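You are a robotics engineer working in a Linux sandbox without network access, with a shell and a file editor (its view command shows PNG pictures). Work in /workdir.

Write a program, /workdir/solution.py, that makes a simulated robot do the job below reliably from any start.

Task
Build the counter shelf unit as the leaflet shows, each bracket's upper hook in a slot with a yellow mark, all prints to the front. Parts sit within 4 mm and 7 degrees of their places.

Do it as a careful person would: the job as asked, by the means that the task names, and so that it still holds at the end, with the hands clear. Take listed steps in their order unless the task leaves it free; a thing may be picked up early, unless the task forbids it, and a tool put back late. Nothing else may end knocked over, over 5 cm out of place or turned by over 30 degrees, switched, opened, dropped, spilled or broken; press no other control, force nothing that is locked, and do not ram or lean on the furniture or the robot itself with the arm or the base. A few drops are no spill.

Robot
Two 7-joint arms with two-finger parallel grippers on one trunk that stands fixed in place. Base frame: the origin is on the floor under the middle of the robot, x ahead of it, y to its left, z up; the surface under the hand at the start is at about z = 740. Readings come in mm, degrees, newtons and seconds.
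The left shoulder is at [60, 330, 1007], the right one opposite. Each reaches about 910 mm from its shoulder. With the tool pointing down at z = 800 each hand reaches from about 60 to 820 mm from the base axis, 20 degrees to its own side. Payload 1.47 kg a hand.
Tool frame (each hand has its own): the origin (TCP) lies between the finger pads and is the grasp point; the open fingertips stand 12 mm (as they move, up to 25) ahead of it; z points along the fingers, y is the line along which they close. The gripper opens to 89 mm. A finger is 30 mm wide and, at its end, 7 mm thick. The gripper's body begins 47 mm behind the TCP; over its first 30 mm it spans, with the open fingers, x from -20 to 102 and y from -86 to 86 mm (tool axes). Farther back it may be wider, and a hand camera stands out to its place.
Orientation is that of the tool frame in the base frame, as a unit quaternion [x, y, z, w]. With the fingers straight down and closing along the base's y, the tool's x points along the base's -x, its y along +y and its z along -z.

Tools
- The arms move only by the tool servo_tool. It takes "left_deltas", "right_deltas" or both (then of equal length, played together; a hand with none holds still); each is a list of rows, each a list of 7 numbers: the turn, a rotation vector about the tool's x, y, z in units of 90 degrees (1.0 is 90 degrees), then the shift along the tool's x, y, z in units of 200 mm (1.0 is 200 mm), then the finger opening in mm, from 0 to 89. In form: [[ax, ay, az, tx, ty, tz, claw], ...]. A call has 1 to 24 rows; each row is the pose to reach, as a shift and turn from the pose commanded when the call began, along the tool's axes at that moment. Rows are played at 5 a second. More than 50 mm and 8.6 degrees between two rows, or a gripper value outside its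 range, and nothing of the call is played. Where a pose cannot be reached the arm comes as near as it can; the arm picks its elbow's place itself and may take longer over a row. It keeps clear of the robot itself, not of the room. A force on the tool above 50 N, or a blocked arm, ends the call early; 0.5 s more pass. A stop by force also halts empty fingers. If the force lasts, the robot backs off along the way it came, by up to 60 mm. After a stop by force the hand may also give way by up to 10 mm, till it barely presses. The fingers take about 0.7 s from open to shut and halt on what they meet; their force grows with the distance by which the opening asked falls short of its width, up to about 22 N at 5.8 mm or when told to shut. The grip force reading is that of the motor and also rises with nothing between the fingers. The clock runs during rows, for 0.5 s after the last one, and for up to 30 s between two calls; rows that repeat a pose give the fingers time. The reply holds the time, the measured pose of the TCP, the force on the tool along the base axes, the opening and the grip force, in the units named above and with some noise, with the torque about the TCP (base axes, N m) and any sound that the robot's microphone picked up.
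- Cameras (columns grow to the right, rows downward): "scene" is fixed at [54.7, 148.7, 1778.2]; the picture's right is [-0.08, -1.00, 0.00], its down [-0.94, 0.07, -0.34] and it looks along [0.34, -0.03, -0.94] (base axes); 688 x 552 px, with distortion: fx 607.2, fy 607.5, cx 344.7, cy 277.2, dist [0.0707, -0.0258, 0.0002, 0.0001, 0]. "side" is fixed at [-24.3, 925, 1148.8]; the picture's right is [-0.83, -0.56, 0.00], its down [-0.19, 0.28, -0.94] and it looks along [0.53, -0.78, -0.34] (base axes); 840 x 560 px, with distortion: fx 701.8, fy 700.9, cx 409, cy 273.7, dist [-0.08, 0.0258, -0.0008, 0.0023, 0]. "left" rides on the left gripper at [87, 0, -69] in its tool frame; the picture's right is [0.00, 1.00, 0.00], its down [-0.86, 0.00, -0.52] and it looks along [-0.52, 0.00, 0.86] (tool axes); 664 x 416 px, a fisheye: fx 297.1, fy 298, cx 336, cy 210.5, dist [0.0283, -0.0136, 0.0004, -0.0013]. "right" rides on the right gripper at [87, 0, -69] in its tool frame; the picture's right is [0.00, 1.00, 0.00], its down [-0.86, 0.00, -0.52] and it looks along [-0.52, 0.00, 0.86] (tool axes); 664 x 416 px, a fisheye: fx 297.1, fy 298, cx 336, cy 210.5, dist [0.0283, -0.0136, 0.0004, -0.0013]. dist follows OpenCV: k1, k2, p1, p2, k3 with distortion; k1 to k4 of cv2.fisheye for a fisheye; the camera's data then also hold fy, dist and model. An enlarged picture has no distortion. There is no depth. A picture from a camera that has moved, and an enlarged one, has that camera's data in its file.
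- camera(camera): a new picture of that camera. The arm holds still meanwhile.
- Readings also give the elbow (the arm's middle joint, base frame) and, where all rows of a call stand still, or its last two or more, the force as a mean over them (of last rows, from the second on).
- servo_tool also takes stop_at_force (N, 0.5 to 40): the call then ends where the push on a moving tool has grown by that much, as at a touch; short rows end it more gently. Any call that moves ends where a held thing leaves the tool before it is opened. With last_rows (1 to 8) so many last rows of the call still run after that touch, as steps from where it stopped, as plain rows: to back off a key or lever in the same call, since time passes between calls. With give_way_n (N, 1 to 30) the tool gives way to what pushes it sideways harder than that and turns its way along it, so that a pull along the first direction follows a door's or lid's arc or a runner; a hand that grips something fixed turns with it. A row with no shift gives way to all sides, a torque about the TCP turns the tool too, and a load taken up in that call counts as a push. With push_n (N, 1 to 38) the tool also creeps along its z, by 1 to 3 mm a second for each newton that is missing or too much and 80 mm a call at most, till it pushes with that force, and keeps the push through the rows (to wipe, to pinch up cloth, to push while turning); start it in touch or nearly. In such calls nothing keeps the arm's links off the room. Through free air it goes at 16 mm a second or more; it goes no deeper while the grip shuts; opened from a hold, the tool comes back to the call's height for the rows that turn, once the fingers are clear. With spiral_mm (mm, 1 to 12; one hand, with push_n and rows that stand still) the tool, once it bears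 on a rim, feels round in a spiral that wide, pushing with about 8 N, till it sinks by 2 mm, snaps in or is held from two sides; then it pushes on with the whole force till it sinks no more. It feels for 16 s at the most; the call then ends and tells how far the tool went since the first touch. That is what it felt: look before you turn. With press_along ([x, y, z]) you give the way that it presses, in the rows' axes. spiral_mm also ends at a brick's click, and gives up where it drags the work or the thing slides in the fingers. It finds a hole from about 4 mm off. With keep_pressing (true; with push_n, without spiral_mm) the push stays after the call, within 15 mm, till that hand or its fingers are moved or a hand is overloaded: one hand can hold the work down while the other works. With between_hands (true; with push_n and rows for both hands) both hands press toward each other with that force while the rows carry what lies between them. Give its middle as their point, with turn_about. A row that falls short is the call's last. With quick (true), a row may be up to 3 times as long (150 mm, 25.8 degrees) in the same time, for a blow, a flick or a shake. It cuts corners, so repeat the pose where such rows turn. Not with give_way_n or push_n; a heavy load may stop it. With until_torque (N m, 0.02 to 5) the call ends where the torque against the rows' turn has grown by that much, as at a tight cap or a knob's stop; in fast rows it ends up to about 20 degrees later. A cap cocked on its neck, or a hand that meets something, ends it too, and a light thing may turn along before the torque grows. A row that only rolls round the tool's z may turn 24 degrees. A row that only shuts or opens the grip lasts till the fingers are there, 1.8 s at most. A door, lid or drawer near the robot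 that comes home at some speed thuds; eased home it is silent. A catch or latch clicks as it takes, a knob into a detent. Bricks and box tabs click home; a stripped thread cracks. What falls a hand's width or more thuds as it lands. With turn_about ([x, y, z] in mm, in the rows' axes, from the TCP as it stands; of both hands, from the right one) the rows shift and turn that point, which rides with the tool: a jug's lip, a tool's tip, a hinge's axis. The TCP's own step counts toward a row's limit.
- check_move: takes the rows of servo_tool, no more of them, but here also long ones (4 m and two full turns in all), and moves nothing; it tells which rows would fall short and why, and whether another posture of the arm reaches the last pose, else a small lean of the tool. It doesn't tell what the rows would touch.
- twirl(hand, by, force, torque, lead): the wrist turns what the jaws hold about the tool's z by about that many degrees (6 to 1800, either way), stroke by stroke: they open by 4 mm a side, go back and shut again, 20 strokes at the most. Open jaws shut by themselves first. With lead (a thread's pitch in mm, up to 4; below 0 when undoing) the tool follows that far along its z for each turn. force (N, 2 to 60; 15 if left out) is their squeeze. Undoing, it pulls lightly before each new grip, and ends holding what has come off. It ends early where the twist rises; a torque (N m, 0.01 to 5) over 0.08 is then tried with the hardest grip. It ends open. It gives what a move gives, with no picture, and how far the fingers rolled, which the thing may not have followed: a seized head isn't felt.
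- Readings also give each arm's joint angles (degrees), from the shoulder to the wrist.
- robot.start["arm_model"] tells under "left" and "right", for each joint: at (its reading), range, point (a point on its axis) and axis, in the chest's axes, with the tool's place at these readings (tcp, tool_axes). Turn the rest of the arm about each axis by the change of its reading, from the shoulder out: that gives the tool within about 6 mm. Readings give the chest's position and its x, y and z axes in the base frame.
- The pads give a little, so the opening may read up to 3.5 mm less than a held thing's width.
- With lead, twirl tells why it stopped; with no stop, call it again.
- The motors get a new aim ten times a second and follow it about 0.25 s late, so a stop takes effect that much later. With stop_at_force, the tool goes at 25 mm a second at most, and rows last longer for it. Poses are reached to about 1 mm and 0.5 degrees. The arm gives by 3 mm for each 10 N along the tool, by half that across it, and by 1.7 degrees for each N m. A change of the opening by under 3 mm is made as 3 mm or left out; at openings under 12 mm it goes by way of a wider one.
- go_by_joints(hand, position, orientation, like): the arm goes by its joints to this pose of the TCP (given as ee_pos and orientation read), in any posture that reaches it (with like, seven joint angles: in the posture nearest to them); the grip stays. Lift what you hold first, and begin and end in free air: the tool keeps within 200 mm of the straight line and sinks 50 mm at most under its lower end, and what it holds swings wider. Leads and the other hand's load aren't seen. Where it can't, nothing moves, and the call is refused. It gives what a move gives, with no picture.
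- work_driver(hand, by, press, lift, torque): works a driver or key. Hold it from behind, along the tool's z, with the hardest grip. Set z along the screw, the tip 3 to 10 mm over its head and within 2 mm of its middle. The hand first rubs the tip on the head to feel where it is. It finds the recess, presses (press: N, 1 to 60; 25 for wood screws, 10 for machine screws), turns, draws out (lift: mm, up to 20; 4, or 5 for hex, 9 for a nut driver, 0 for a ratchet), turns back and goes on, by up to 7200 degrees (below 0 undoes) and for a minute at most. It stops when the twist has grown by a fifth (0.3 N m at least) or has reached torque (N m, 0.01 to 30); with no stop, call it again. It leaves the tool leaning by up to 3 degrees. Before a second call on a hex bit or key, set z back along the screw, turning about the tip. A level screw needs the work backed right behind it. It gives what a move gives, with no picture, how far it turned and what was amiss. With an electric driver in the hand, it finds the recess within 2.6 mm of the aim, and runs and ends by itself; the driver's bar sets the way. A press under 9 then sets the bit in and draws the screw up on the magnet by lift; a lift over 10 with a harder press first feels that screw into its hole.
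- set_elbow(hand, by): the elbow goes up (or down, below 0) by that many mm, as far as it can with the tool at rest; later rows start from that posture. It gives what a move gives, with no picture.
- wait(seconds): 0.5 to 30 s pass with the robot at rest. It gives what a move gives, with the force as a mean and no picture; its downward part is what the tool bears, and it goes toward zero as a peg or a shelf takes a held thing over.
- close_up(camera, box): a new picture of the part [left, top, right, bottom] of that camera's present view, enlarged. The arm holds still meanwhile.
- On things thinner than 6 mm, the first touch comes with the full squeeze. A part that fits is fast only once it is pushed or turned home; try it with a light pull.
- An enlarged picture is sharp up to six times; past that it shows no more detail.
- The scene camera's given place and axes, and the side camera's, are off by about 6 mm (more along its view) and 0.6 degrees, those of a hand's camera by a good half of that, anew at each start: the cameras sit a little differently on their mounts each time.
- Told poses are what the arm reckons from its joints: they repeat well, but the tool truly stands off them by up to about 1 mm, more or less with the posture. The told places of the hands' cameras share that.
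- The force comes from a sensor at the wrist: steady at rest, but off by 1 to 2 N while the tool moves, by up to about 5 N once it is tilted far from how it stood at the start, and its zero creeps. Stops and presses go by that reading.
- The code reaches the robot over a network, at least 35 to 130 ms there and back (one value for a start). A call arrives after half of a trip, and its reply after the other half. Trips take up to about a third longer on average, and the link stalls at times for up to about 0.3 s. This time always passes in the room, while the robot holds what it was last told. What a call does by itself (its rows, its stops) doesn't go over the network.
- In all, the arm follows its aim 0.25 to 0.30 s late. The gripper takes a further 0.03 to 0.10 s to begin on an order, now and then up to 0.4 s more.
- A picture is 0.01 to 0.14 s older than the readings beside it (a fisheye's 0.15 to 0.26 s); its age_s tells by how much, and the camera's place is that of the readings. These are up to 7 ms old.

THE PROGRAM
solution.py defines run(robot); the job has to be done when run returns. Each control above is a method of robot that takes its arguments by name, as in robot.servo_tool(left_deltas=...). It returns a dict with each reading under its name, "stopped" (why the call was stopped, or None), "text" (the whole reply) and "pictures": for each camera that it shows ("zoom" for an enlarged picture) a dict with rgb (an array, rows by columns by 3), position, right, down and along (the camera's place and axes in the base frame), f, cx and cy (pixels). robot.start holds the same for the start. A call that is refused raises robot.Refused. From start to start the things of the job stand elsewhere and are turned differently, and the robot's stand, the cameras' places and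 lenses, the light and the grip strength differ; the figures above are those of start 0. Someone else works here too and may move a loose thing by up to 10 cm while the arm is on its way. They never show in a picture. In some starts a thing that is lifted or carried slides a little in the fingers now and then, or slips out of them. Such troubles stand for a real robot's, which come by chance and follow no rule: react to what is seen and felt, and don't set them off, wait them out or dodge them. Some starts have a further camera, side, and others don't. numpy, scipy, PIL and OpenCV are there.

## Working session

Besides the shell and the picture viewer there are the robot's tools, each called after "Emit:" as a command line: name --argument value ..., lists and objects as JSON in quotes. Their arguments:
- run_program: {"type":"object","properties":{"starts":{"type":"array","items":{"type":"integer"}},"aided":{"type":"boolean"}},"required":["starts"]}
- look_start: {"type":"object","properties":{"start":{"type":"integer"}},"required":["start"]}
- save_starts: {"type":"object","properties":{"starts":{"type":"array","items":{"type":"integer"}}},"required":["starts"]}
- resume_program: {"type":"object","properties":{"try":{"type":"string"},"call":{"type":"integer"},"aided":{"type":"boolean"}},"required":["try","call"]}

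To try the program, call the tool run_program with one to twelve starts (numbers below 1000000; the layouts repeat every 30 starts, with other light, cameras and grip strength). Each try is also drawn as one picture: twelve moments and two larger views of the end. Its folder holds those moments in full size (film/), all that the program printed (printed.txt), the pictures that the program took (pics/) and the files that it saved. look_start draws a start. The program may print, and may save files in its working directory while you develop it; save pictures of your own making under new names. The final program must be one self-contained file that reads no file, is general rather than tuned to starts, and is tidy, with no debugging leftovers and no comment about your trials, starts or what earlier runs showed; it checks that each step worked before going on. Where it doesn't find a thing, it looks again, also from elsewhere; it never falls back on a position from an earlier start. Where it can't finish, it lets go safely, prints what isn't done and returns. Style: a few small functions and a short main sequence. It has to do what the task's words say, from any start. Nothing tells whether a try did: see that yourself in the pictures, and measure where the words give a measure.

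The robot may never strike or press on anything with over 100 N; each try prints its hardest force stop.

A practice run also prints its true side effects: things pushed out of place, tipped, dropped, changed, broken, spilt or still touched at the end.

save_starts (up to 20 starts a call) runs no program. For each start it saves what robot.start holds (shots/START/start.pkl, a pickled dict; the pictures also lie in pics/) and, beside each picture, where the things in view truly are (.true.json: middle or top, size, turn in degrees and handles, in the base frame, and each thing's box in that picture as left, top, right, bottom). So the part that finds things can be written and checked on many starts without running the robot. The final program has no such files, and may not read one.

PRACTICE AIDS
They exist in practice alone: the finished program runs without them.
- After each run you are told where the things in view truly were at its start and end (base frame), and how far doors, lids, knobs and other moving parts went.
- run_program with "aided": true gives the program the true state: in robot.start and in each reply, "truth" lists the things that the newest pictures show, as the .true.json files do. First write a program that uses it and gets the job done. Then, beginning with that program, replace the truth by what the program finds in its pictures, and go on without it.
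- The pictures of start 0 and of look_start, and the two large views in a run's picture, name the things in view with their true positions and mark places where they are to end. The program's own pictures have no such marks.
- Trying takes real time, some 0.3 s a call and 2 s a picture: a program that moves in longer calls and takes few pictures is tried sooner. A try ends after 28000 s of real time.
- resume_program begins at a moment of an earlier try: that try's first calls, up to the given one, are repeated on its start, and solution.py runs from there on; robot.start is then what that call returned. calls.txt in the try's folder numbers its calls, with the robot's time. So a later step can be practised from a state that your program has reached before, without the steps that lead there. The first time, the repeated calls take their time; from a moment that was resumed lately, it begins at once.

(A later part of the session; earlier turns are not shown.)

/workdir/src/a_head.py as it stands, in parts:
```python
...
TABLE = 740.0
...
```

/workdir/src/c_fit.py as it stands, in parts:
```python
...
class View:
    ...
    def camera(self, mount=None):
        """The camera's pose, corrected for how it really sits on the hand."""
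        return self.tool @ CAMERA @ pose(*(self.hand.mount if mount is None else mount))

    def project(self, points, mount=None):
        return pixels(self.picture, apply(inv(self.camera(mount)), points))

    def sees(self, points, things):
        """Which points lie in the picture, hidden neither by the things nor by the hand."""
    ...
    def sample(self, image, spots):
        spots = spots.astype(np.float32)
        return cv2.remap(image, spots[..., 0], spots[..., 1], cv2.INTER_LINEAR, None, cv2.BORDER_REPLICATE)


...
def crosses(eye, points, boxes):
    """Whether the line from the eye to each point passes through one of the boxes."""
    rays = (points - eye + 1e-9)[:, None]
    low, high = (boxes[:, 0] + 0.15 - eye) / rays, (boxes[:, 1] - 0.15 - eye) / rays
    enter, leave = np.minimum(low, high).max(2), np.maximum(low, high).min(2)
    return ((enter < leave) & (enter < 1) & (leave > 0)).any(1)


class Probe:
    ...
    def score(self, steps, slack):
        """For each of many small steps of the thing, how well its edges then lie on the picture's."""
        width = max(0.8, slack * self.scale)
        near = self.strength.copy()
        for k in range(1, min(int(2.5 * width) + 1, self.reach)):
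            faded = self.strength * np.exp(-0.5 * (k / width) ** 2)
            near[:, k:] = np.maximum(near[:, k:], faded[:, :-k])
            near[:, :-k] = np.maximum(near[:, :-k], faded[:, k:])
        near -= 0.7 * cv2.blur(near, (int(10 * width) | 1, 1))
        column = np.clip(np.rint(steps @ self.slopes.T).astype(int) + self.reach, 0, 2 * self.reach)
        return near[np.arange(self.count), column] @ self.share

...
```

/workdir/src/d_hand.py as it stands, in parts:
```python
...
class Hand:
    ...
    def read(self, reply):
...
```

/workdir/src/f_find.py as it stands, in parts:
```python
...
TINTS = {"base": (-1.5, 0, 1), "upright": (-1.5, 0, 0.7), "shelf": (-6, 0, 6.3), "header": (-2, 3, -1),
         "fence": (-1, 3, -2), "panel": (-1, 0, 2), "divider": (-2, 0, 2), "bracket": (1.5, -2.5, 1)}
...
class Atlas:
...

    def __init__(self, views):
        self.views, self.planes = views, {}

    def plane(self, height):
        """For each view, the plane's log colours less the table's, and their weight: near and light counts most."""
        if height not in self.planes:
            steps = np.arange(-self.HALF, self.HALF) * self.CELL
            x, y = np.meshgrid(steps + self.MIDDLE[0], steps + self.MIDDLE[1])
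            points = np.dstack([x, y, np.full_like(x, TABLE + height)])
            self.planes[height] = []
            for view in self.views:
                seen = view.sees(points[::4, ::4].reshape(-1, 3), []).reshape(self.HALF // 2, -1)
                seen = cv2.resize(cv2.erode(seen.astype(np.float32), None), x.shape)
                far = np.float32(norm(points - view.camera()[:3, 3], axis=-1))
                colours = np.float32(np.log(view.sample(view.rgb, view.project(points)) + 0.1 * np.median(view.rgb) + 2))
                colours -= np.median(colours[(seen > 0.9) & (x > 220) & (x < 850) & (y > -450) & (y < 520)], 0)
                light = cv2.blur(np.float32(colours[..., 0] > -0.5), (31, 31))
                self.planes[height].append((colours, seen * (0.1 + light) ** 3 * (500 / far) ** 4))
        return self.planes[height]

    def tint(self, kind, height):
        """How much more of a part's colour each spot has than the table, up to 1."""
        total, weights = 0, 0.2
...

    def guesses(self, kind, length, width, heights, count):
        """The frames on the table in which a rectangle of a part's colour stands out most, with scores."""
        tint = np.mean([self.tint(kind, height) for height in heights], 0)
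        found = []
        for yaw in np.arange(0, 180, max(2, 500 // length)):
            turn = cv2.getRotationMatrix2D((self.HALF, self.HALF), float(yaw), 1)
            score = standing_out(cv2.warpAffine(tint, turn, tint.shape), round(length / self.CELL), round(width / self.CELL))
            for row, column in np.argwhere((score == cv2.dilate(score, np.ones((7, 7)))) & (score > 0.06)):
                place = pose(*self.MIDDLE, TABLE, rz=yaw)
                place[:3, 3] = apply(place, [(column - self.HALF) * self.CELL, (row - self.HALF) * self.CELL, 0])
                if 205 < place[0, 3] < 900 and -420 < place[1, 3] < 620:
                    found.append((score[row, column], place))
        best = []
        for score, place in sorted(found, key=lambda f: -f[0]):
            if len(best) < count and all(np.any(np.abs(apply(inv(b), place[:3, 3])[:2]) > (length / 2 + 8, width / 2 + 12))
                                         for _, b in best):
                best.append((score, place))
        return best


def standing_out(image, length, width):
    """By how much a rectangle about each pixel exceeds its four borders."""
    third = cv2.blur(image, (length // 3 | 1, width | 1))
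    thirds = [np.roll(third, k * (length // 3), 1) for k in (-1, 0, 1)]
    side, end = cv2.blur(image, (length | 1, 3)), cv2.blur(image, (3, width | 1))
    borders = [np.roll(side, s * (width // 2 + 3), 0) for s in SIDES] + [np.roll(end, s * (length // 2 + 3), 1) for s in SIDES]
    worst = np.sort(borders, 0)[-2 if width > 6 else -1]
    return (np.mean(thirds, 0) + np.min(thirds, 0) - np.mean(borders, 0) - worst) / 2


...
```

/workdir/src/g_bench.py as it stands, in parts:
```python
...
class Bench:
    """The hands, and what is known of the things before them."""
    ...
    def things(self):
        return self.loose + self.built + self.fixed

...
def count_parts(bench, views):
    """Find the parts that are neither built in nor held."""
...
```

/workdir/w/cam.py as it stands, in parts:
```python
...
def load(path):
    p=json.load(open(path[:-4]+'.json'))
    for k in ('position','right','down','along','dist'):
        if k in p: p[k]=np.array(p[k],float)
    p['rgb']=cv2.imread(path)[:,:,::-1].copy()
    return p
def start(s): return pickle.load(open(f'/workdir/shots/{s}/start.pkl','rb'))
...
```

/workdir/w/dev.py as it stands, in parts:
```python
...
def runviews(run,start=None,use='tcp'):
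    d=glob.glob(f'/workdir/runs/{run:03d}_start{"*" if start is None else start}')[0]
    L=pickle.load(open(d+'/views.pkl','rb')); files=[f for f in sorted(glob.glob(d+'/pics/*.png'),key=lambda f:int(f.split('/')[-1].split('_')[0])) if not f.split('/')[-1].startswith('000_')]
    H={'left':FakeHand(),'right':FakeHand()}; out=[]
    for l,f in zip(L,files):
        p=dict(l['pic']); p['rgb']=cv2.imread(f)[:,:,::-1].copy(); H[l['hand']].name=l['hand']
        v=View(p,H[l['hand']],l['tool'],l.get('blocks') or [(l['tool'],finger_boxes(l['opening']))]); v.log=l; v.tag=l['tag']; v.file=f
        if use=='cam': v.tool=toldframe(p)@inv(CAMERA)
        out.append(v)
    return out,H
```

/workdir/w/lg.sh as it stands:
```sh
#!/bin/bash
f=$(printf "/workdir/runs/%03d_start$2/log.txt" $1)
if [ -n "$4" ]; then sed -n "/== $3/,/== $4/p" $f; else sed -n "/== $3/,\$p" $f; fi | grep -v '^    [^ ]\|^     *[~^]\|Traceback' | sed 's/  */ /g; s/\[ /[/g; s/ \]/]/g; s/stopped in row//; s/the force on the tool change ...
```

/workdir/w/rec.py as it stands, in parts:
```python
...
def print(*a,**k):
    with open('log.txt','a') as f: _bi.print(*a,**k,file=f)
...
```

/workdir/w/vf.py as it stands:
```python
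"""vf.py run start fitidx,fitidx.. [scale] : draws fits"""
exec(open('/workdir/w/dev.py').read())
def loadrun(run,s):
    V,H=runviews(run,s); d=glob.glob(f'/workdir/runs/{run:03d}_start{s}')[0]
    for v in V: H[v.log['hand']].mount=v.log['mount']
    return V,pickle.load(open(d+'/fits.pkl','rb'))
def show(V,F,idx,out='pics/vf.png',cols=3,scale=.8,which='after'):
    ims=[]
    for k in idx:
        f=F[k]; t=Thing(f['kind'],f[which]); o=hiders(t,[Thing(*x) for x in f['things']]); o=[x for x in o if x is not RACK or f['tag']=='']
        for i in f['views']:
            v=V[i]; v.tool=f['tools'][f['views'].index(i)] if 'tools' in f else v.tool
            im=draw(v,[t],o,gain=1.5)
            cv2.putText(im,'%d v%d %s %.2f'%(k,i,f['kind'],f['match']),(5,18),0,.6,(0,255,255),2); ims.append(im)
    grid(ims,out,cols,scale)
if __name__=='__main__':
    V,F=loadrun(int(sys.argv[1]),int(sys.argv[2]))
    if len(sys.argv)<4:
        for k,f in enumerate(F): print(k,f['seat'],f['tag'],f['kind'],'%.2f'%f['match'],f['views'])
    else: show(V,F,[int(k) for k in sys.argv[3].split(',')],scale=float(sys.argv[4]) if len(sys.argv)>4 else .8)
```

Emit:
run_program --starts '[93,97,98,99,100,101,104,105,106,107,110,114]' --aided true

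```text
start 93: the simulator could not run this start; take another

start 97: the simulator could not run this start; take another

start 98: the simulator could not run this start; take another

start 99: the simulator could not run this start; take another

start 100: the simulator could not run this start; take another

start 101: the simulator could not run this start; take another

start 104: the simulator could not run this start; take another

start 105: the simulator could not run this start; take another

start 106: the simulator could not run this start; take another

start 107: the simulator could not run this start; take another

start 110: the program ran to its end; ended at 2520 s after 1392 calls; force stops 0; side effects: none; picture: runs/026_start110/film.png
truly, at the start (base frame, mm): shelf base middle [478.0, 123.0, 761.0], turned -86.0 degrees; slotted upright middle [595.0, 161.0, 856.0], turned -81.0 degrees; back panel middle [419.0, -145.0, 794.0], turned -90.0 degrees; slotted upright middle [697.0, -152.0, 856.0], turned 149.0 degrees; back panel middle [474.0, -145.0, 794.0], turned -90.0 degrees; shelf bracket middle [299.0, 209.0, 765.0], turned -86.0 degrees; shelf divider middle [309.0, 241.0, 764.0], turned 4.0 degrees; shelf bracket middle [303.0, 147.0, 765.0], turned -86.0 degrees; shelf divider middle [314.0, 179.0, 764.0], turned 4.0 degrees; metal shelf middle [309.0, 403.0, 757.0], turned -95.0 degrees; price fence middle [323.0, -145.0, 761.0], turned -90.0 degrees; shelf bracket middle [308.0, 85.0, 765.0], turned -86.0 degrees; shelf divider middle [318.0, 117.0, 764.0], turned 4.0 degrees; shelf bracket middle [312.0, 23.0, 765.0], turned -86.0 degrees; shelf divider middle [323.0, 55.0, 764.0], turned 4.0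 degrees; metal shelf middle [455.0, 404.0, 757.0], turned -92.0 degrees
truly, at the end (base frame, mm): shelf base middle [478.0, 123.0, 761.0], turned -86.0 degrees; slotted upright middle [517.0, 231.0, 864.0], turned -86.0 degrees; back panel middle [526.0, 126.0, 831.0], turned 94.0 degrees; slotted upright middle [533.0, 22.0, 864.0], turned -86.0 degrees; back panel middle [524.0, 126.0, 928.0], turned 94.0 degrees; shelf bracket middle [483.0, 18.0, 924.0], turned -85.0 degrees; shelf divider middle [469.0, 157.0, 883.0], turned -175.0 degrees; shelf bracket middle [468.0, 228.0, 836.0], turned -86.0 degrees; shelf divider middle [475.0, 87.0, 883.0], turned -175.0 degrees; metal shelf middle [468.0, 122.0, 950.0], turned -85.0 degrees; price fence middle [422.0, 118.0, 778.0], turned -86.0 degrees; shelf bracket middle [484.0, 17.0, 836.0], turned -86.0 degrees; shelf divider middle [474.0, 88.0, 971.0], turned 5.0 degrees; shelf bracket middle [467.0, 228.0, 924.0], turned -86.0 degrees; shelf divider middle [468.0, 158.0, 971.0], turned -175.0 degrees; metal shelf middle [468.0, 122.0, 862.0], turned -85.0 degrees

start 114: the simulator could not run this start; take another
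```

```bash
cd /workdir; ls runs | tail -15; ls runs/026*; grep -n "^[a-z ]*: \|^calls" runs/026_start*/log.txt
```

```text
023_start85
024_start63
025_start63
026_start100
026_start101
026_start104
026_start105
026_start106
026_start107
026_start110
026_start114
026_start93
026_start97
026_start98
026_start99
runs/026_start100:
pics
printed.txt
solution.py
truth.pkl
views.pkl

runs/026_start101:
pics
printed.txt
solution.py
truth.pkl
views.pkl

runs/026_start104:
pics
printed.txt
solution.py
truth.pkl
views.pkl

runs/026_start105:
pics
printed.txt
solution.py
truth.pkl
views.pkl

runs/026_start106:
pics
printed.txt
solution.py
truth.pkl
views.pkl

runs/026_start107:
pics
printed.txt
solution.py
truth.pkl
views.pkl

runs/026_start110:
calls.txt
film
film.png
fits.pkl
log.txt
pics
printed.txt
solution.py
state_bottom_fence.pkl
state_header.pkl
state_left_upright.pkl
state_lower_fence.pkl
state_lower_left_bracket.pkl
state_lower_left_divider.pkl
state_lower_panel.pkl
state_lower_right_bracket.pkl
state_lower_right_divider.pkl
state_lower_shelf.pkl
state_right_upright.pkl
state_upper_fence.pkl
state_upper_left_bracket.pkl
state_upper_left_divider.pkl
state_upper_panel.pkl
state_upper_right_bracket.pkl
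state_upper_right_divider.pkl
state_upper_shelf.pkl
truth.pkl
views.pkl

runs/026_start114:
pics
printed.txt
solution.py
truth.pkl
views.pkl

runs/026_start93:
pics
printed.txt
solution.py
truth.pkl
views.pkl

runs/026_start97:
pics
printed.txt
solution.py
truth.pkl
views.pkl

runs/026_start98:
pics
printed.txt
solution.py
truth.pkl
views.pkl

runs/026_start99:
pics
printed.txt
solution.py
truth.pkl
views.pkl
385:calls 1392 sim 2519.5 real 3028 cpu 290
```

```bash
cd /workdir && for d in runs/026_start*; do echo $d $(ls $d/pics | wc -l) $(stat -c %y $d/solution.py | cut -c12-19) $(stat -c %y $d/views.pkl | cut -c12-19) "$(cat $d/printed.txt | head -3)"; done; free -m; df -h /workdir /tmp | cat; du -sh runs; nproc; cat /sys/fs/cgroup/memory.max /sys/fs/cgroup/memory.peak /sys/fs/cgroup/memory.events 2>/dev/null
```

```text
runs/026_start100 28 02:47:45 02:48:33 
runs/026_start101 28 02:47:25 02:48:16 
runs/026_start104 28 02:47:07 02:47:53 
runs/026_start105 28 02:47:22 02:48:14 
runs/026_start106 28 02:47:06 02:47:53 
runs/026_start107 28 02:47:49 02:48:34 
runs/026_start110 482 02:47:25 03:37:49 
runs/026_start114 28 02:47:51 02:48:34 
runs/026_start93 28 02:47:52 02:48:42 
runs/026_start97 28 02:47:06 02:47:53 
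runs/026_start98 28 02:47:26 02:48:15 
runs/026_start99 28 02:47:06 02:47:53 
               total        used        free      shared  buff/cache   available
Mem:            3984         360        3601          13         247        3623
Swap:              0           0           0
Filesystem      Size  Used Avail Use% Mounted on
/dev/vda        252G  3.8G   78G   5% /
/dev/vda        252G  3.8G   78G   5% /
2.1G	runs
2
```

```bash
cd /workdir && (dmesg 2>/dev/null | grep -i "oom\|killed" | tail -5); ls runs/026_start93/pics | tr '\n' ' '; w/lg.sh 26 110 "bottom fence" | grep -v stop: | grep -v "fit ref" | cut -c1-130 | head -230
```

```text
000_left.json 000_left.png 000_right.json 000_right.png 000_scene.json 000_scene.png 000_side.json 000_side.png 010_right.json 010_right.png 014_right.json 014_right.png 018_right.json 018_right.png 021_right.json 021_right.png 026_right.json 026_right.png 034_left.json 034_left.png 038_left.json 038_left.png 041_left.json 041_left.png 045_left.json 045_left.png 049_left.json 049_left.png == bottom fence call 63 t 116.7 cpu 141
 inspect fence [(0.82, -0.3), (0.82, 0.3)]
 fit fence 0.82 [0.01 -0.07 0.02 -0.13 0.01 -0.] v [18, 19]
 plan left 0.2 [2.22 0. 43.7 179.83 0. -7.85]
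 fit fence 0.82 [0.93 0.98 -0.22 -0.18 0.11 0.01] v [20, 21]
 fit fence 0.88 [0.05 0.02 -0.03 0.04 0. -0.] v [22]
 gripped 2.9 [0.1 0. 0.1] [0.05 0. 0.72 0. 0.13 -0.]
 fit base 0.68 [0.45 0.77 -0.54 -0.01 0.04 -0.02] v [23, 24]
 fit held fence 0.83 [-0.61 -0. -3.34 0. -0.47 0.] v [25]
 at [-0.28 0.1 14.92]
 fit held fence 0.85 [0.49 0. 0.12 0. 0.02 -0.] v [26]
 felt [0. 0. -4. 0.] at [0.58 0. 0.51] [0. 0.1 0.6]
 fit held fence 0.61 [-0.68 -0. -0.63 0. -0.07 0.] v [27]
 fit seated fence 0.72 [1.34 -0.07 -0.05 -0.35 0.22 0.08] v [28, 29]
== left upright call 137 t 273.5 cpu 148
 inspect upright [(0.69, 0.3), (0.35, 0.0), (0.63, -0.3), (0.37, 0.0)]
 fit upright 0.69 [0.08 -0.11 -0. -0.03 -0.02 -0.01] v [30, 31]
 plan left 0.0 [0. 0. 208.84 180. 0. 0.]
 fit upright 0.75 [-1. -0.03 -0.03 0.21 0.35 -0.04] v [32, 33]
 fit upright 0.74 [-0.05 -0.2 -0.24 -0.03 0.07 0.06] v [34]
 gripped 19.9 [-0.2 -0.1 0.6] [-0.52 -0. 0.03 -0. -0.04 0.]
 fit base 0.72 [-0.47 -0.22 0.74 -0. 0.02 0.07] v [35, 36]
 fit held upright 0.69 [-0.77 -0. 0.68 -0. 0.03 -0.] v [37]
 at [-0.1 -0.29 37.93]
 fit held upright 0.67 [-0.19 -0. 0.32 -0. -0.07 -0.] v [38]
 felt [0. 0. -4. 0.] at [0.29 -0.52 34.53] [0. 0. 0.4]
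 felt [0. 0. -4. 0.] at [1.67 -0.83 34.63] [0.1 0.5 0.4]
 felt [0. 0. -4. 0.] at [-1.75 -0.31 -0.25] [0.2 0.4 0.1]
 fit held upright 0.71 [1.14 0. -0.03 0. -0.81 -0.] v [39]
 fit seated upright 0.76 [-1.06 -0.1 -0.58 -0.02 0.27 0.29] v [40, 41]
== right upright call 210 t 398.4 cpu 158
 inspect upright [(0.65, 0.3), (0.37, 0.0), (0.55, -0.3), (0.37, 0.0)]
 fit upright 0.66 [-0.03 0.1 -0.1 0.02 0. -0.] v [42, 43]
 plan right 0.8 [8.5 0. 212.48 177.27 0. -31.26]
 fit upright 0.71 [-0.44 -0.14 -0.26 0.16 0.13 1.7] v [44, 45]
 fit upright 0.74 [-0.25 -0.05 -0.18 0.01 -0.06 -0.02] v [46]
 gripped 19.9 [-0.2 0. -0.5] [-0.56 -0. 0.54 0. 0.22 -0.]
 fit base 0.70 [0.06 -0.96 0.18 0.01 0. -0.01] v [47, 48]
 fit held upright 0.65 [-0.56 0. 1.3 -0. -0.13 0.] v [49]
 at [0.2 0.15 38.96]
 fit held upright 0.67 [0.01 0. -0.78 -0. -0.05 0.] v [50]
 felt [0. 0. -4. 0.] at [-0.78 0.22 0.48] [0. 0.3 0.2]
 fit held upright 0.71 [1.24 -0. -0.29 -0. -0.24 0.] v [51]
 fit seated upright 0.70 [0.02 0.02 -0.77 0.06 0.06 0.04] v [52, 53]
== lower panel call 276 t 525.3 cpu 168
 plan left 4.5 [48.4 -0. 87.5 0. 165. 0.]
 fit panel 0.79 [0.43 0.2 0.17 0.37 -0.11 -0.21] v [54, 55]
 fit panel 0.89 [-0. -0.03 0.01 0.15 0. -0.03] v [56]
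 gripped 2.9 [-0.3 0.5 0.1] [-0.23 -0. -0.48 -0. 0.11 0.]
 fit upright 0.70 [1.83 0.28 -0.27 0.15 -0.5 -0.8] v [57, 58]
 fit upright 0.79 [0.83 0.69 -0.07 0.06 -0.26 -0.19] v [59, 60]
 fit held panel 0.64 [-0.03 0. -0.08 -0. 0.08 -0.] v [61]
 at [-0.42 0.15 203.36]
 fit held panel 0.69 [0.06 0. -0.25 -0. 0.07 -0.] v [62]
 felt [0. 0. 177. 1.6] at [0.09 0.21 177.06] [0. -0.2 -0.3]
 felt [0. 0. -4. 0.] at [-0.81 -0.16 0.51] [-0.1 -0.2 0.8]
 fit held panel 0.84 [-0.21 -0. -0.49 0. 0.07 -0.] v [63]
 fit seated panel 0.72 [-0.09 -0.35 -0.19 0.07 -0.22 0.05] v [64, 65]
== upper panel call 346 t 664.6 cpu 182
 plan left 0.0 [0. 0. 84.49 180. 0. 0.]
 fit panel 0.71 [-1.26 0.9 -0.89 0.16 0.16 -0.04] v [66, 67]
 fit panel 0.74 [0.05 -0.06 -0.05 -0.14 0.01 -0.01] v [68]
 gripped 2.9 [-0.6 0.4 0.1] [0.26 -0. 0.28 0. 0.02 -0.]
 fit upright 0.75 [-0.73 -0.48 -0.07 -0.12 0.1 0.57] v [69, 70]
 fit upright 0.78 [-1.6 -0.44 0.34 -0.21 0.42 0.74] v [71, 72]
 fit held panel 0.63 [0.67 0. -2.97 0. -0.01 -0.] v [73]
 at [-0.81 -0.19 105.92]
 fit held panel 0.71 [-0.46 -0. -0.54 0. -0.22 0.] v [74]
 felt [0. 0. 80. 1.6] at [-0.49 -0.02 80.32] [-0.4 0.2 -0.7]
 felt [0. 0. -4. 0.] at [0. -0.65 0.7] [-0.1 0.7 0.1]
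 fit held panel 0.69 [-5.55 -0. -0.46 -0. -0.18 -0.] v [75]
 felt [0. 0. 80. 1.6] at [-6.09 -0.88 79.66] [-0.3 0.2 -0.8]
 felt [0. 0. 106. 1.6] at [-5.76 -0.39 105.96] [-0.1 0.3 -0.7]
 felt [0. 0. 130. 1.6] at [-6.16 -0.46 129.76] [0. 0.5 -1.2]
 fit held panel 0.66 [4.34 0. -0.07 -0. 0. -0.] v [76]
 at [0.29 0.03 106.74]
 fit held panel 0.74 [0.76 -0. 0.01 0. -0.14 0.] v [77]
 felt [0. 0. 80. 1.6] at [0.17 -0.26 79.94] [-0.2 0.2 -0.8]
 felt [0. 0. -4. 0.] at [-0.14 -0.54 0.29] [-0.7 0.3 0.2]
 fit held panel 0.63 [0. -0. -0.09 0. -0.18 0.] v [78]
 fit seated panel 0.60 [-0.01 -0.34 2.02 0. 0.24 -0.02] v [79, 80]
== lower left bracket call 448 t 854.8 cpu 199
 inspect bracket [(0.39, 0.0), (0.72, 0.0)]
 fit bracket 0.73 [0.01 -0.01 0.15 -0.33 -0.16 -0.02] v [81, 82]
 plan right 1.2 [-56.72 -0. 9.08 0. 160. 0.]
 fit bracket 0.77 [-1.34 -0.02 0.41 -0.31 -0.06 -0.07] v [83, 84]
 fit bracket 0.82 [-0.07 0.17 -0.09 -0.09 -0.11 -0.] v [85]
 gripped 2.9 [0. -0.3 -0.4] [-0.33 0. 0.69 -0. 0.07 -0.]
 fit upright 0.71 [-0.09 -0.47 0.45 0.12 0.02 -0.06] v [86, 87]
 fit held bracket 0.59 [-0.76 0. -0.18 0. 0.1 -0.] v [88]
 at [-12.04 -0.19 6.84]
 fit held bracket 0.61 [-0.3 0. 0.09 0. 0.15 -0.] v [89]
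 felt [1.2 0. 7.4 0.] at [0.65 0.43 6.94] [-0.9 0. -1.4]
 felt [1.2 0. -4. 0.] at [0.55 0.53 6.84] [-0.8 0.1 -1.4]
 felt [1.2 0. -4. 0.] at [0.73 0.42 6.83] [-1.6 -0.5 -1.7]
 felt [1.2 0. -4. 0.] at [-0.57 0.32 0.44] [-0.5 -0.6 -0.1]
 fit held bracket 0.64 [-0.2 0. 0.23 -0. 0.07 -0.] v [90]
 fit seated bracket 0.75 [-0.68 0.42 0.04 -0.08 -1.1 -0.14] v [91, 92]
== lower right bracket call 519 t 983.2 cpu 206
 inspect bracket [(0.75, 0.0), (0.38, 0.0)]
 fit bracket 0.75 [-0. 0.01 -0. -0.09 0. 0.01] v [93, 94]
 plan right 1.9 [-64.43 -0. 7.7 0. 170. 0.]
 fit bracket 0.78 [-0.86 1.06 -0.32 -0.09 -0.26 0.02] v [95, 96]
 fit bracket 0.80 [0.1 -0.2 0.08 -0.21 0.04 -0.11] v [97]
 gripped 2.9 [-0.5 0. -0.1] [1.05 0. -0.07 -0. 0.05 -0.]
 fit upright 0.74 [0.58 -0.03 0.29 0.21 -0.27 -0.13] v [98, 99]
 fit held bracket 0.69 [1.01 -0. 0.24 -0. 0.29 0.] v [100]
 at [-11.91 0.16 7.08]
 fit held bracket 0.66 [0.49 0. 0.04 -0. 0.32 0.] v [101]
 felt [1.2 0. 7.4 0.] at [0.16 0.63 6.45] [-1.4 -0.7 -1.6]
 felt [1.2 0. -4. 0.] at [0.49 -0.2 5.65] [-1.1 -0.1 -1.2]
 felt [1.2 0. -4. 0.] at [0.5 -0.03 7.23] [-4. -1.3 -1.]
 felt [1.2 0. -4. 0.] at [0.27 0.39 5.68] [-1.4 -1. -0.6]
 felt [1.2 0. -4. 0.] at [0.81 1.05 5.76] [-3.5 -1.5 0.3]
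 felt [1.2 0. -4. 0.] at [0.35 -0.82 5.76] [-2.1 -0.2 -1.2]
 felt [1.2 0. -4. 0.] at [0.33 1.09 5.58] [-0.9 -1.1 -0.1]
 felt [1.2 0. -4. 0.] at [0.34 0.26 5.63] [-0.3 -0.5 -0.5]
 felt [1.2 0. -4. 0.] at [-0.46 -0.87 -0.57] [-0.7 -0.7 -0.1]
 fit held bracket 0.66 [0.25 -0. 0.32 -0. 0.23 0.] v [102]
 fit seated bracket 0.80 [-1.61 -0.94 -0.35 -0.12 -1.19 -0.52] v [103, 104]
== lower shelf call 614 t 1141.9 cpu 213
 inspect shelf [(0.67, 0.0), (0.45, 0.0)]
 fit shelf 0.68 [-0. -0.01 0.04 -0.05 0.01 -0.01] v [105, 106]
 plan left 2.8 [0. -15. 31. 127.28 -127.28 -0.]
 fit shelf 0.71 [0.8 -0.22 -0.77 -0.11 0.03 0.08] v [107, 108]
 fit shelf 0.72 [-0.21 -0.32 0.55 0.25 -0. -0.11] v [109]
 gripped 80.0 [-2.7 0.3 6.8] [0.3 -0. 0.88 -0. 0.47 0.]
 fit upright 0.62 [0. 0.21 0.14 -0. -0.08 0.06] v [110, 111]
 fit upright 0.69 [0.09 0.01 0.17 0.14 0.18 -0.3] v [112, 113]
 fit held shelf 0.65 [-0. 0.03 -0.47 0.07 -0. 0.] v [114]
 at [-0.03 -0.61 14.72]
 fit held shelf 0.64 [-0. 0.5 0.57 -0.13 -0. 0.] v [115]
 felt [0. 0. -4. 0.] at [0.14 0.83 -1.26] [-0.8 1.1 1.9]
 fit held shelf 0.63 [-0. -0.04 0.42 -0.01 -0. -0.] v [116]
 fit seated shelf 0.64 [0.7 0.21 -1.11 1.36 0.01 0.39] v [117, 118]
== lower fence call 695 t 1289.1 cpu 221
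 inspect fence [(0.74, -0.28), (0.74, 0.28)]
 fit fence 0.74 [-0.01 -0.11 0.02 -0.22 0.01 0.] v [119, 120]
 plan left 0.0 [0. 0. 42.49 180. 0. 0.]
 fit fence 0.78 [0.72 0.55 0.24 -0.25 0.17 -0.05] v [121, 122]
 fit fence 0.89 [0.03 0.16 -0.02 -0.38 -0. -0.02] v [123]
 gripped 2.9 [0.1 0.6 -0.3] [-0.4 -0. -0.07 0. -0.18 0.]
 fit shelf 0.64 [-0.11 0.88 -0.47 -0.47 0.22 0.04] v [124, 125]
 fit held fence 0.79 [-0.2 -0. -1.18 0. -0.19 0.] v [126]
 at [0. 0.24 15.75]
 fit held fence 0.83 [-0.24 -0. -1.31 0. -0.18 0.] v [127]
 felt [0. 0. 16. 0.] at [-0.36 0.04 16.54] [-0.1 0.6 -1.]
 felt [0. 0. 41. 0.] at [-0.79 -0.32 40.24] [-0.1 0.6 -0.6]
 fit held fence 0.80 [0.1 -0. 0.2 0. -0. 0.] v [128]
 at [0.13 -0.2 16.34]
 fit held fence 0.78 [0.17 -0. -0.04 0. -0.06 0.] v [129]
 felt [0. 0. -4. 0.] at [0.4 -0.06 -0.46] [-0.4 0.5 0.6]
 fit held fence 0.81 [0.05 -0. -0.31 0. 0.04 0.] v [130]
 fit seated fence 0.83 [1.01 -0.84 -0.16 0.81 0.18 0.17] v [131, 132]
== lower left divider call 786 t 1450.2 cpu 228
 plan right 0.4 [-0. -0. 46.49 0. 180. 0.]
 fit divider 0.76 [1.18 -0.34 -0.24 0.48 -0.03 -1.47] v [133, 134]
 fit divider 0.75 [-0.05 -0.08 0. 0.01 -0.01 -0.03] v [135]
 gripped 2.9 [-0.3 -1. -0.8] [-0.1 0. -0.15 -0. -0.37 -0.]
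 fit shelf 0.68 [0.1 -0.2 -0.07 0.46 -0.19 -0.01] v [136, 137]
 fit held divider 0.72 [0.08 0. -1.92 0. -0.06 -0.] v [138]
 at [0.49 -0.01 15.28]
 fit held divider 0.71 [-0.26 0. 0.14 0. 0.01 -0.] v [139]
 felt [0. 0. -4. 0.] at [0.51 0.4 0.88] [-0.1 -1.2 -0.9]
 fit held divider 0.64 [-0.12 0. 0.02 -0. -0.08 -0.] v [140]
 fit seated divider 0.75 [0.7 0.19 0.02 -0.03 -0.97 -0.2] v [141, 142]
== lower right divider call 850 t 1557.4 cpu 234
 plan right 0.2 [-0. -0. 46.49 0. 180. 0.]
 fit divider 0.74 [-0.36 -0.27 0.39 0.16 -0.01 -1.12] v [143, 144]
 fit divider 0.75 [-0.03 0.05 -0.02 0.02 -0.01 0.02] v [145]
 gripped 2.9 [-0.2 -1.3 -0.9] [0.51 0. 0.55 0. 0.01 0.]
 fit shelf 0.66 [-0.23 -0.07 -0.06 -0.14 0.02 0.09] v [146, 147]
 fit held divider 0.70 [0.65 -0. -3.63 0. -0.31 0.] v [148]
 at [0.48 0.14 14.73]
 fit held divider 0.66 [-0.68 0. 1.3 0. -0.02 -0.] v [149]
 felt [0. 0. -4. 0.] at [0.17 -0.04 -0.27] [0. -1. -0.2]
 fit held divider 0.62 [-0.86 0. 0.73 -0. -0.15 0.] v [150]
 fit seated divider 0.75 [1.19 -0.17 0.31 -0.16 -1.14 0.12] v [151, 152]
== upper left bracket call 906 t 1649.0 cpu 239
 inspect bracket [(0.73, 0.0), (0.36, 0.0)]
 fit bracket 0.74 [-0.03 0. 0.07 0.3 -0.07 0.02] v [153, 154]
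 plan left 1.0 [-45.78 -0. 6.7 -0. -175. -0.]
 fit bracket 0.78 [-0.25 0.29 -0.28 0.15 -0.27 0.14] v [155, 156]
 fit bracket 0.75 [0.01 -0.13 0.01 0.02 -0.03 -0.01] v [157]
 gripped 2.9 [-0.3 0.1 -0.6] [0.24 -0. 0.24 0. 0.01 -0.]
 fit upright 0.66 [-0.05 0.95 -0.61 0.68 0.2 -0.08] v [158, 159]
 fit held bracket 0.69 [0.45 -0. -0.91 0. 0.18 -0.] v [160]
 at [-12.4 0.45 7.09]
 fit held bracket 0.67 [0.19 -0. -1.07 0. 0.21 -0.] v [161]
 felt [1.2 0. 7.4 0.] at [-0.04 0.8 7.39] [-1. 0.6 -1.2]
 felt [1.2 0. -4. 0.] at [0.95 0.42 1.38] [-0.8 0.5 -0.3]
 fit held bracket 0.64 [-1.27 -0. -1.18 0. 0.22 -0.] v [162]
 fit seated bracket 0.81 [-0.9 0.33 0.82 0.13 -1.54 -0.] v [163, 164]
== upper right bracket call 972 t 1771.0 cpu 246
 inspect bracket [(0.76, 0.0), (0.35, 0.0)]
 fit bracket 0.76 [0. 0.03 -0.04 -0.02 0.04 0.03] v [165, 166]
 plan right 0.2 [-48. -0. 5.49 0. 180. 0.]
 fit bracket 0.75 [-0.82 0.3 0.18 -0.14 -0. 0.06] v [167, 168]
 fit bracket 0.79 [-0.07 -0.06 -0.01 -0.22 -0.07 -0.02] v [169]
 gripped 2.9 [-0.2 -0.9 -1.1] [-0.33 0. -0.52 0. -0.26 -0.]
 fit upright 0.75 [0.13 -0.04 -0.84 0.48 -0.22 -0.02] v [170, 171]
 fit held bracket 0.65 [0.77 -0. -6.14 -0.01 4.7 0.] v [172]
 at [-12.19 0.37 7.52]
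 fit held bracket 0.66 [-0.02 -0. 0.33 -0. 0.01 0.] v [173]
 felt [1.2 0. 7.4 0.] at [0.63 0.13 7.22] [-0.8 -0.8 -1.9]
 felt [1.2 0. -4. 0.] at [0.6 0.65 -0.18] [-0.3 -1.4 -0.9]
 fit held bracket 0.63 [-0.74 -0. 0.44 -0. 0. 0.] v [174]
 fit seated bracket 0.83 [-0.55 0.81 0.37 -0.12 -1.51 -0.23] v [175, 176]
== upper shelf call 1044 t 1906.6 cpu 253
 inspect shelf [(0.67, 0.0), (0.45, 0.0)]
 fit shelf 0.67 [-0. 0.03 -0.01 0.05 0. 0.] v [177, 178]
 plan left 0.6 [-0. 2.6 33.37 122.05 122.05 -10.68]
 fit shelf 0.60 [-0.38 -0.28 -0.4 -0.21 -0.03 0.06] v [179, 180]
 fit shelf 0.57 [-0.35 0.39 -0.13 0.01 -0.03 0.03] v [181]
 gripped 80.0 [-0.6 0.5 3.1] [-0.62 -0. 0.97 0. -0.14 0.]
 fit upright 0.69 [-0.32 -0.7 -0.24 -0.31 -0.16 0.1] v [182, 183]
 fit upright 0.72 [-0.17 0.65 -0.02 -0.29 0.02 -0.19] v [184, 185]
 fit held shelf 0.66 [-0. 0.68 -11.49 -0.12 -0. 0.03] v [186]
 at [0.16 0.72 15.36]
 fit held shelf 0.66 [-0. -0.92 -0.4 -0.1 0. -0.] v [187]
 felt [0. 0. -4. 0.] at [0.07 1.02 -0.14] [-1.1 0.9 -0.2]
 fit held shelf 0.66 [0. 0.27 -0.03 0.88 0. 0.] v [188]
 fit seated shelf 0.74 [-0.11 0.94 -0.9 1.34 -0.16 0.18] v [189, 190]
== upper fence call 1121 t 2035.5 cpu 261
 inspect fence [(0.71, -0.3), (0.71, 0.3)]
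 fit fence 0.72 [-0.01 -0.08 -0.09 -0.11 -0.02 0.05] v [191, 192]
 plan left 0.0 [0. 0. 42.49 180. 0. 0.]
 fit fence 0.77 [0.98 0.47 -0.16 -0.27 0.17 0.02] v [193, 194]
 fit fence 0.90 [-0. 0. -0.02 0.09 0. 0.] v [195]
 gripped 2.9 [-0.1 0.6 -0.5] [0.33 -0. 0.88 -0. -0.32 -0.]
```

```bash
cd /workdir && cat > /tmp/d2.py <<'E'
__name__='x'
exec(open('/workdir/w/vf.py').read())
import resource,time
class Rb: pass
V,F=loadrun(26,110); V=V[:10]
print('rss0',resource.getrusage(0).ru_maxrss/1e3)
r=Rb(); r.start=pickle.load(open(f'/workdir/shots/20/start.pkl','rb')); b=Bench(r)
t=time.process_time(); t1=time.time(); count_parts(b,V); print(time.process_time()-t,time.time()-t1,'rss',resource.getrusage(0).ru_maxrss/1e3,[(t.kind[:3],round(t.match,2)) for t in b.things()])
E
sed -i 's/for l,f in zip(L,files):/for l,f in list(zip(L,files))[:globals().get("NMAX")]:/' w/dev.py; sed -i 's/^V,F=loadrun/NMAX=10; V,F=loadrun/' /tmp/d2.py; python3 /tmp/d2.py; w/lg.sh 26 110 "header" | grep -v stop: | cut -c1-130
```

```text
rss0 110.18
86.558834726 52.48417663574219 rss 429.364 [('she', 0.49), ('she', 0.48), ('pan', 0.51), ('pan', 0.51), ('fen', 0.58), ('fen', 0.54), ('fen', 0.55), ('div', 0.55), ('div', 0.48), ('div', 0.5), ('div', 0.45), ('bra', 0.48), ('bra', 0.49), ('bra', 0.44), ('bra', 0.42), ('hea', 0.54), ('upr', 0.45), ('upr', 0.47), ('bas', 0.49), ('lea', 0.44)]
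== header call 1311 t 2365.6 cpu 279
 inspect header [(0.61, 0.3), (0.61, -0.3)]
 fit header 0.61 [-0. -0.01 0. -0.01 0. -0.] v [223, 224]
 plan left 0.0 [0. 0. 59.47 180. 0. 0.]
 fit header 0.70 [-0.57 0.36 -0.13 -0.09 0.19 0.03] v [225, 226]
 fit header 0.74 [0. 0.06 -0.71 -0.15 0.37 -0.11] v [227]
 gripped 4.0 [-0.4 1. -1.] [-0.24 0. 0.1 0. -0.18 0.]
 fit upright 0.72 [-0.21 0.84 0.55 0.16 0.27 -0.02] v [228, 229]
 fit upright 0.77 [-0.76 0.33 0.15 0.17 0.3 0.29] v [230, 231]
 fit ref upright 0.63 [-0.4 -0.62 -0.29 0. -0. -0.] v [232]
 fit ref upright 0.67 [0.11 -0.34 -0.44 0. -0.02 0.] v [232]
 fit held header 0.71 [0.14 0. 0.2 0. -0.16 -0.] v [232]
 at [-0.37 -0. 14.35]
 fit ref upright 0.57 [-0.44 -0.62 -0.26 0. -0. -0.] v [233]
 fit ref upright 0.67 [0.12 -0.32 -0.31 0. -0.03 0.] v [233]
 fit held header 0.77 [0.15 0. 0.77 0. -0.2 -0.] v [233]
 felt [0. 0. -4. 0.] at [0.34 -0.14 1.05] [-0.4 1. -0.7]
 fit ref upright 0.50 [-0.57 -0.38 0. 0. -0. -0.] v [234]
 fit ref upright 0.65 [0.31 -0.18 -0.34 0. -0.02 0.] v [234]
 fit held header 0.75 [-0.17 0. 0.37 0. -0.18 -0.] v [234]
 fit seated header 0.69 [0.46 0.04 1.18 0.29 0.1 -0.03] v [235, 236]
calls 1392 sim 2519.5 real 3028 cpu 290
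```

View /workdir/runs/026_start110/film.png

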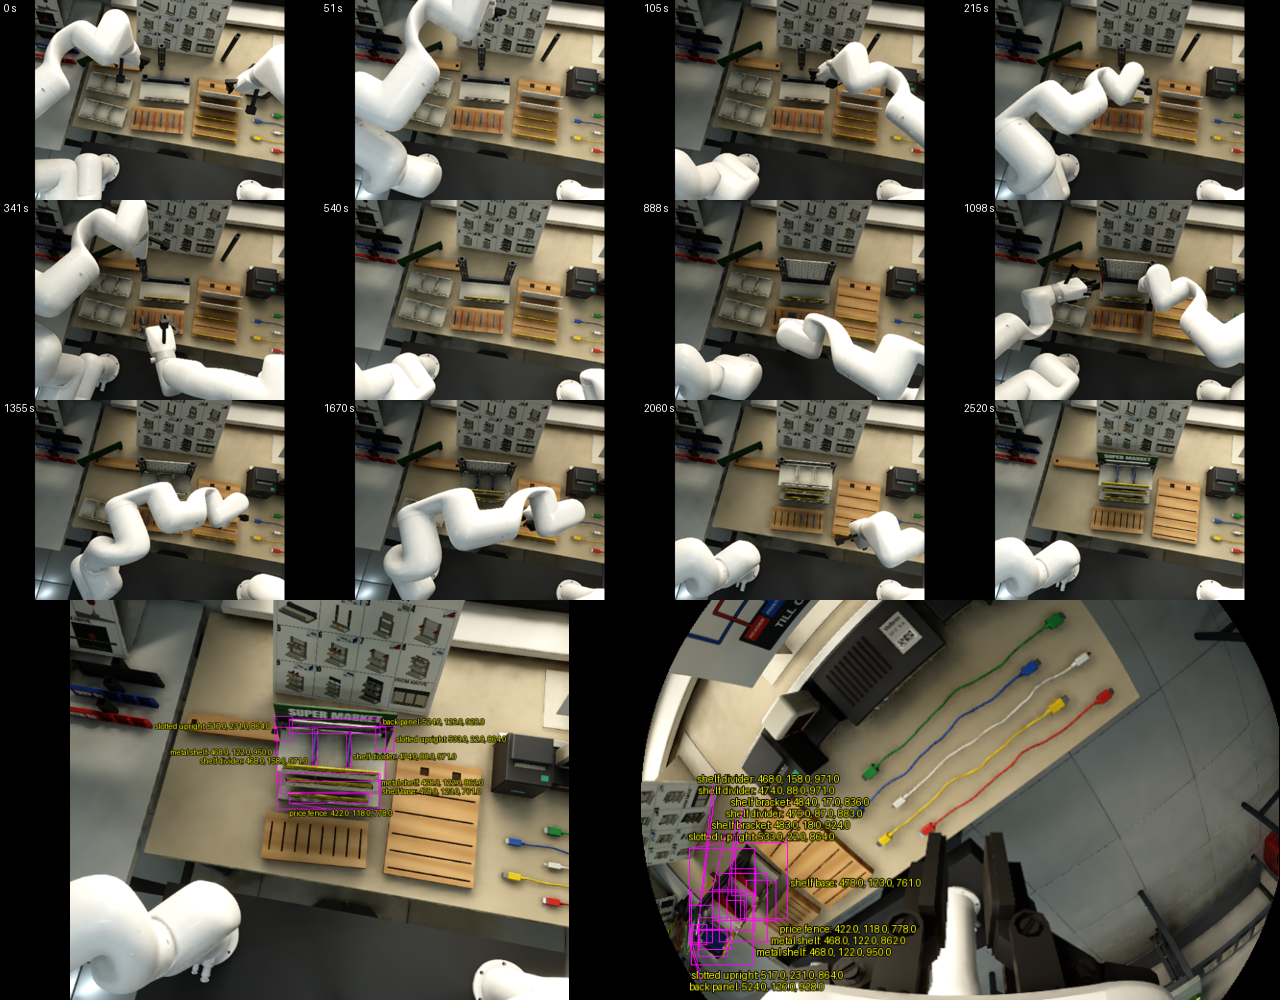

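```bash
cd /workdir && python3 - <<'E'
p='src/f_find.py'; s=open(p).read()
a=s.index('    def __init__(self, views):\n        self.views, self.planes'); b=s.index('    def guesses(')
s=s[:a]+'''    def __init__(self, views):
        self.views, self.planes = views, {}

    def tint(self, kind, height):
        """How much more of a part's colour each spot has than the table, up to 1.  Near, light views count most."""
        if height not in self.planes:
            steps = np.arange(-self.HALF, self.HALF) * self.CELL
            x, y = np.meshgrid(steps + self.MIDDLE[0], steps + self.MIDDLE[1])
            points, total, weights = np.dstack([x, y, np.full_like(x, TABLE + height)]), 0, 0.2
            for view in self.views:
                seen = view.sees(points[::4, ::4].reshape(-1, 3), []).reshape(self.HALF // 2, -1)
                seen = cv2.resize(cv2.erode(seen.astype(np.float32), None), x.shape)
                far = np.float32(norm(points - view.camera()[:3, 3], axis=-1))
                colours = np.float32(np.log(view.sample(view.rgb, view.project(points)) + 0.1 * np.median(view.rgb) + 2))
                colours -= np.median(colours[(seen > 0.9) & (x > 220) & (x < 850) & (y > -450) & (y < 520)], 0)
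                weight = seen * (0.1 + cv2.blur(np.float32(colours[..., 0] > -0.5), (31, 31))) ** 3 * (500 / far) ** 4
                total += weight * np.tanh(np.inner(np.float32([*TINTS.values()]), colours)).clip(-0.1)
                weights += weight
            self.planes[height] = dict(zip(TINTS, total / weights))
        return self.planes[height][kind]

'''+s[b:]
open(p,'w').write(s)
E
sed -i 's/t=time.process_time(); t1=time.time(); count_parts(b,V);/import cProfile,pstats; pr=cProfile.Profile(); t=time.process_time(); t1=time.time(); pr.enable(); count_parts(b,V); pr.disable(); pstats.Stats(pr).sort_stats("tottime").print_stats(14);/' /tmp/d2.py; python3 /tmp/d2.py | cut -c1-170
```

```text
rss0 110.7
         4196192 function calls (4194638 primitive calls) in 54.596 seconds

   Ordered by: internal time
   List reduced from 257 to 14 due to restriction <14>

   ncalls  tottime  percall  cumtime  percall filename:lineno(function)
     7692   13.909    0.002   17.732    0.002 /workdir/src/c_fit.py:91(score)
   210194   12.215    0.000   12.215    0.000 {method 'reduce' of 'numpy.ufunc' objects}
      694    6.099    0.009    6.099    0.009 {method 'sort' of 'numpy.ndarray' objects}
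    37436    3.285    0.000   12.220    0.000 /workdir/src/c_fit.py:48(crosses)
    93893    1.410    0.000    1.410    0.000 {method 'astype' of 'numpy.ndarray' objects}
     2297    1.334    0.001    4.755    0.002 /workdir/src/c_fit.py:78(find_edges)
    22032    1.223    0.000    2.223    0.000 /workdir/src/c_fit.py:38(pixels)
   135145    1.138    0.000    1.172    0.000 /workdir/src/a_head.py:50(apply)
       15    0.999    0.067    4.350    0.290 /workdir/src/f_find.py:29(tint)
    11565    0.896    0.000    0.896    0.000 {remap}
     9854    0.779    0.000    0.779    0.000 {blur}
      694    0.638    0.001    0.638    0.001 {warpAffine}
     3488    0.540    0.000   14.319    0.004 /workdir/src/c_fit.py:21(sees)


89.360646318 54.59887409210205 rss 240.272 [('she', 0.49), ('she', 0.48), ('pan', 0.51), ('pan', 0.51), ('fen', 0.58), ('fen', 0.54), ('fen', 0.55), ('div', 0.55), ('div'
```

```bash
cd /workdir && python3 - <<'E'
p='src/c_fit.py'; s=open(p).read()
s=s.replace('''    rays = (points - eye + 1e-9)[:, None]
    low, high = (boxes[:, 0] + 0.15 - eye) / rays, (boxes[:, 1] - 0.15 - eye) / rays
    enter, leave = np.minimum(low, high).max(2), np.maximum(low, high).min(2)
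    return ((enter < leave) & (enter < 1) & (leave > 0)).any(1)''','''    enter, leave = 0, 1
    for rays, low, high in zip((points - eye + 1e-9).T, (boxes[:, 0] + 0.15 - eye).T, (boxes[:, 1] - 0.15 - eye).T):
        low, high = low[:, None] / rays, high[:, None] / rays
        enter, leave = np.maximum(enter, np.minimum(low, high)), np.minimum(leave, np.maximum(low, high))
    return (enter < leave).any(0)''')
s=s.replace('''        column = np.clip(np.rint(steps @ self.slopes.T).astype(int) + self.reach, 0, 2 * self.reach)
        return near[np.arange(self.count), column] @ self.share''','''        columns = cv2.gemm(np.float32(self.slopes), np.float32(steps.T), 1, None, 0) + np.float32(self.reach)
        rows = np.repeat(np.arange(self.count, dtype=np.float32)[:, None], len(steps), 1)
        return np.float32(self.share) @ cv2.remap(near, columns, rows, cv2.INTER_NEAREST, None, cv2.BORDER_REPLICATE)''')
open(p,'w').write(s)
p='src/f_find.py'; s=open(p).read()
s=s.replace('''    worst = np.sort(borders, 0)[-2 if width > 6 else -1]
''','''    worst = np.max([np.minimum(*pair) for pair in itertools.combinations(borders, 2)] if width > 6 else borders, 0)
''')
open(p,'w').write(s)
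E
python3 /tmp/d2.py | cut -c1-270; sed -i 's/cv2.gemm(np.float32(self.slopes), np.float32(steps.T), 1, None, 0)/np.float32(self.slopes) @ np.float32(steps.T)/' src/c_fit.py;  python3 /tmp/d2.py | cut -c1-270 | tail -18
```

```text
rss0 110.712
         3949194 function calls (3947640 primitive calls) in 25.513 seconds

   Ordered by: internal time
   List reduced from 252 to 14 due to restriction <14>

   ncalls  tottime  percall  cumtime  percall filename:lineno(function)
    19257    4.030    0.000    4.030    0.000 {remap}
   136016    3.472    0.000    3.472    0.000 {method 'reduce' of 'numpy.ufunc' objects}
    37436    2.094    0.000    2.182    0.000 /workdir/src/c_fit.py:48(crosses)
     7692    1.760    0.000    1.760    0.000 {gemm}
     2297    1.256    0.001    4.520    0.002 /workdir/src/c_fit.py:79(find_edges)
    22032    1.151    0.000    2.101    0.000 /workdir/src/c_fit.py:38(pixels)
     7692    1.056    0.000    6.560    0.001 /workdir/src/c_fit.py:92(score)
   135145    1.055    0.000    1.087    0.000 /workdir/src/a_head.py:50(apply)
       15    1.055    0.070    3.262    0.217 /workdir/src/f_find.py:29(tint)
     9854    0.652    0.000    0.652    0.000 {blur}
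      694    0.506    0.001    0.506    0.001 {warpAffine}
     3488    0.477    0.000    4.034    0.001 /workdir/src/c_fit.py:21(sees)
     2457    0.376    0.000    0.376    0.000 {method 'partition' of 'numpy.ndarray' objects}
     9090    0.362    0.000    0.362    0.000 {method 'repeat' of 'numpy.ndarray' objects}


42.523891017 25.514787912368774 rss 232.664 [('she', 0.49), ('she', 0.48), ('pan', 0.51), ('pan', 0.51), ('fen', 0.58), ('fen', 0.54), ('fen', 0.55), ('div', 0.55), ('div', 0.48), ('div', 0.5), ('div', 0.45), ('bra', 0.48), ('bra', 0.49), ('bra', 0.44), ('bra', 0.42), (
   ncalls  tottime  percall  cumtime  percall filename:lineno(function)
    19257    4.381    0.000    4.381    0.000 {remap}
   136016    3.543    0.000    3.543    0.000 {method 'reduce' of 'numpy.ufunc' objects}
     7692    2.972    0.000    7.069    0.001 /workdir/src/c_fit.py:92(score)
    37436    2.156    0.000    2.245    0.000 /workdir/src/c_fit.py:48(crosses)
     2297    1.270    0.001    4.562    0.002 /workdir/src/c_fit.py:79(find_edges)
    22032    1.184    0.000    2.172    0.000 /workdir/src/c_fit.py:38(pixels)
   135145    1.083    0.000    1.114    0.000 /workdir/src/a_head.py:50(apply)
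       15    1.055    0.070    3.384    0.226 /workdir/src/f_find.py:29(tint)
     9854    0.685    0.000    0.685    0.000 {blur}
      694    0.503    0.001    0.503    0.001 {warpAffine}
     3488    0.498    0.000    4.162    0.001 /workdir/src/c_fit.py:21(sees)
     2457    0.390    0.000    0.390    0.000 {method 'partition' of 'numpy.ndarray' objects}
     9090    0.379    0.000    0.379    0.000 {method 'repeat' of 'numpy.ndarray' objects}


47.026757708 26.555448293685913 rss 235.06 [('she', 0.49), ('she', 0.48), ('pan', 0.51), ('pan', 0.51), ('fen', 0.58), ('fen', 0.54), ('fen', 0.55), ('div', 0.55), ('div', 0.48), ('div', 0.5), ('div', 0.45), ('bra', 0.48), ('bra', 0.49), ('bra', 0.44), ('bra', 0.42), ('
```

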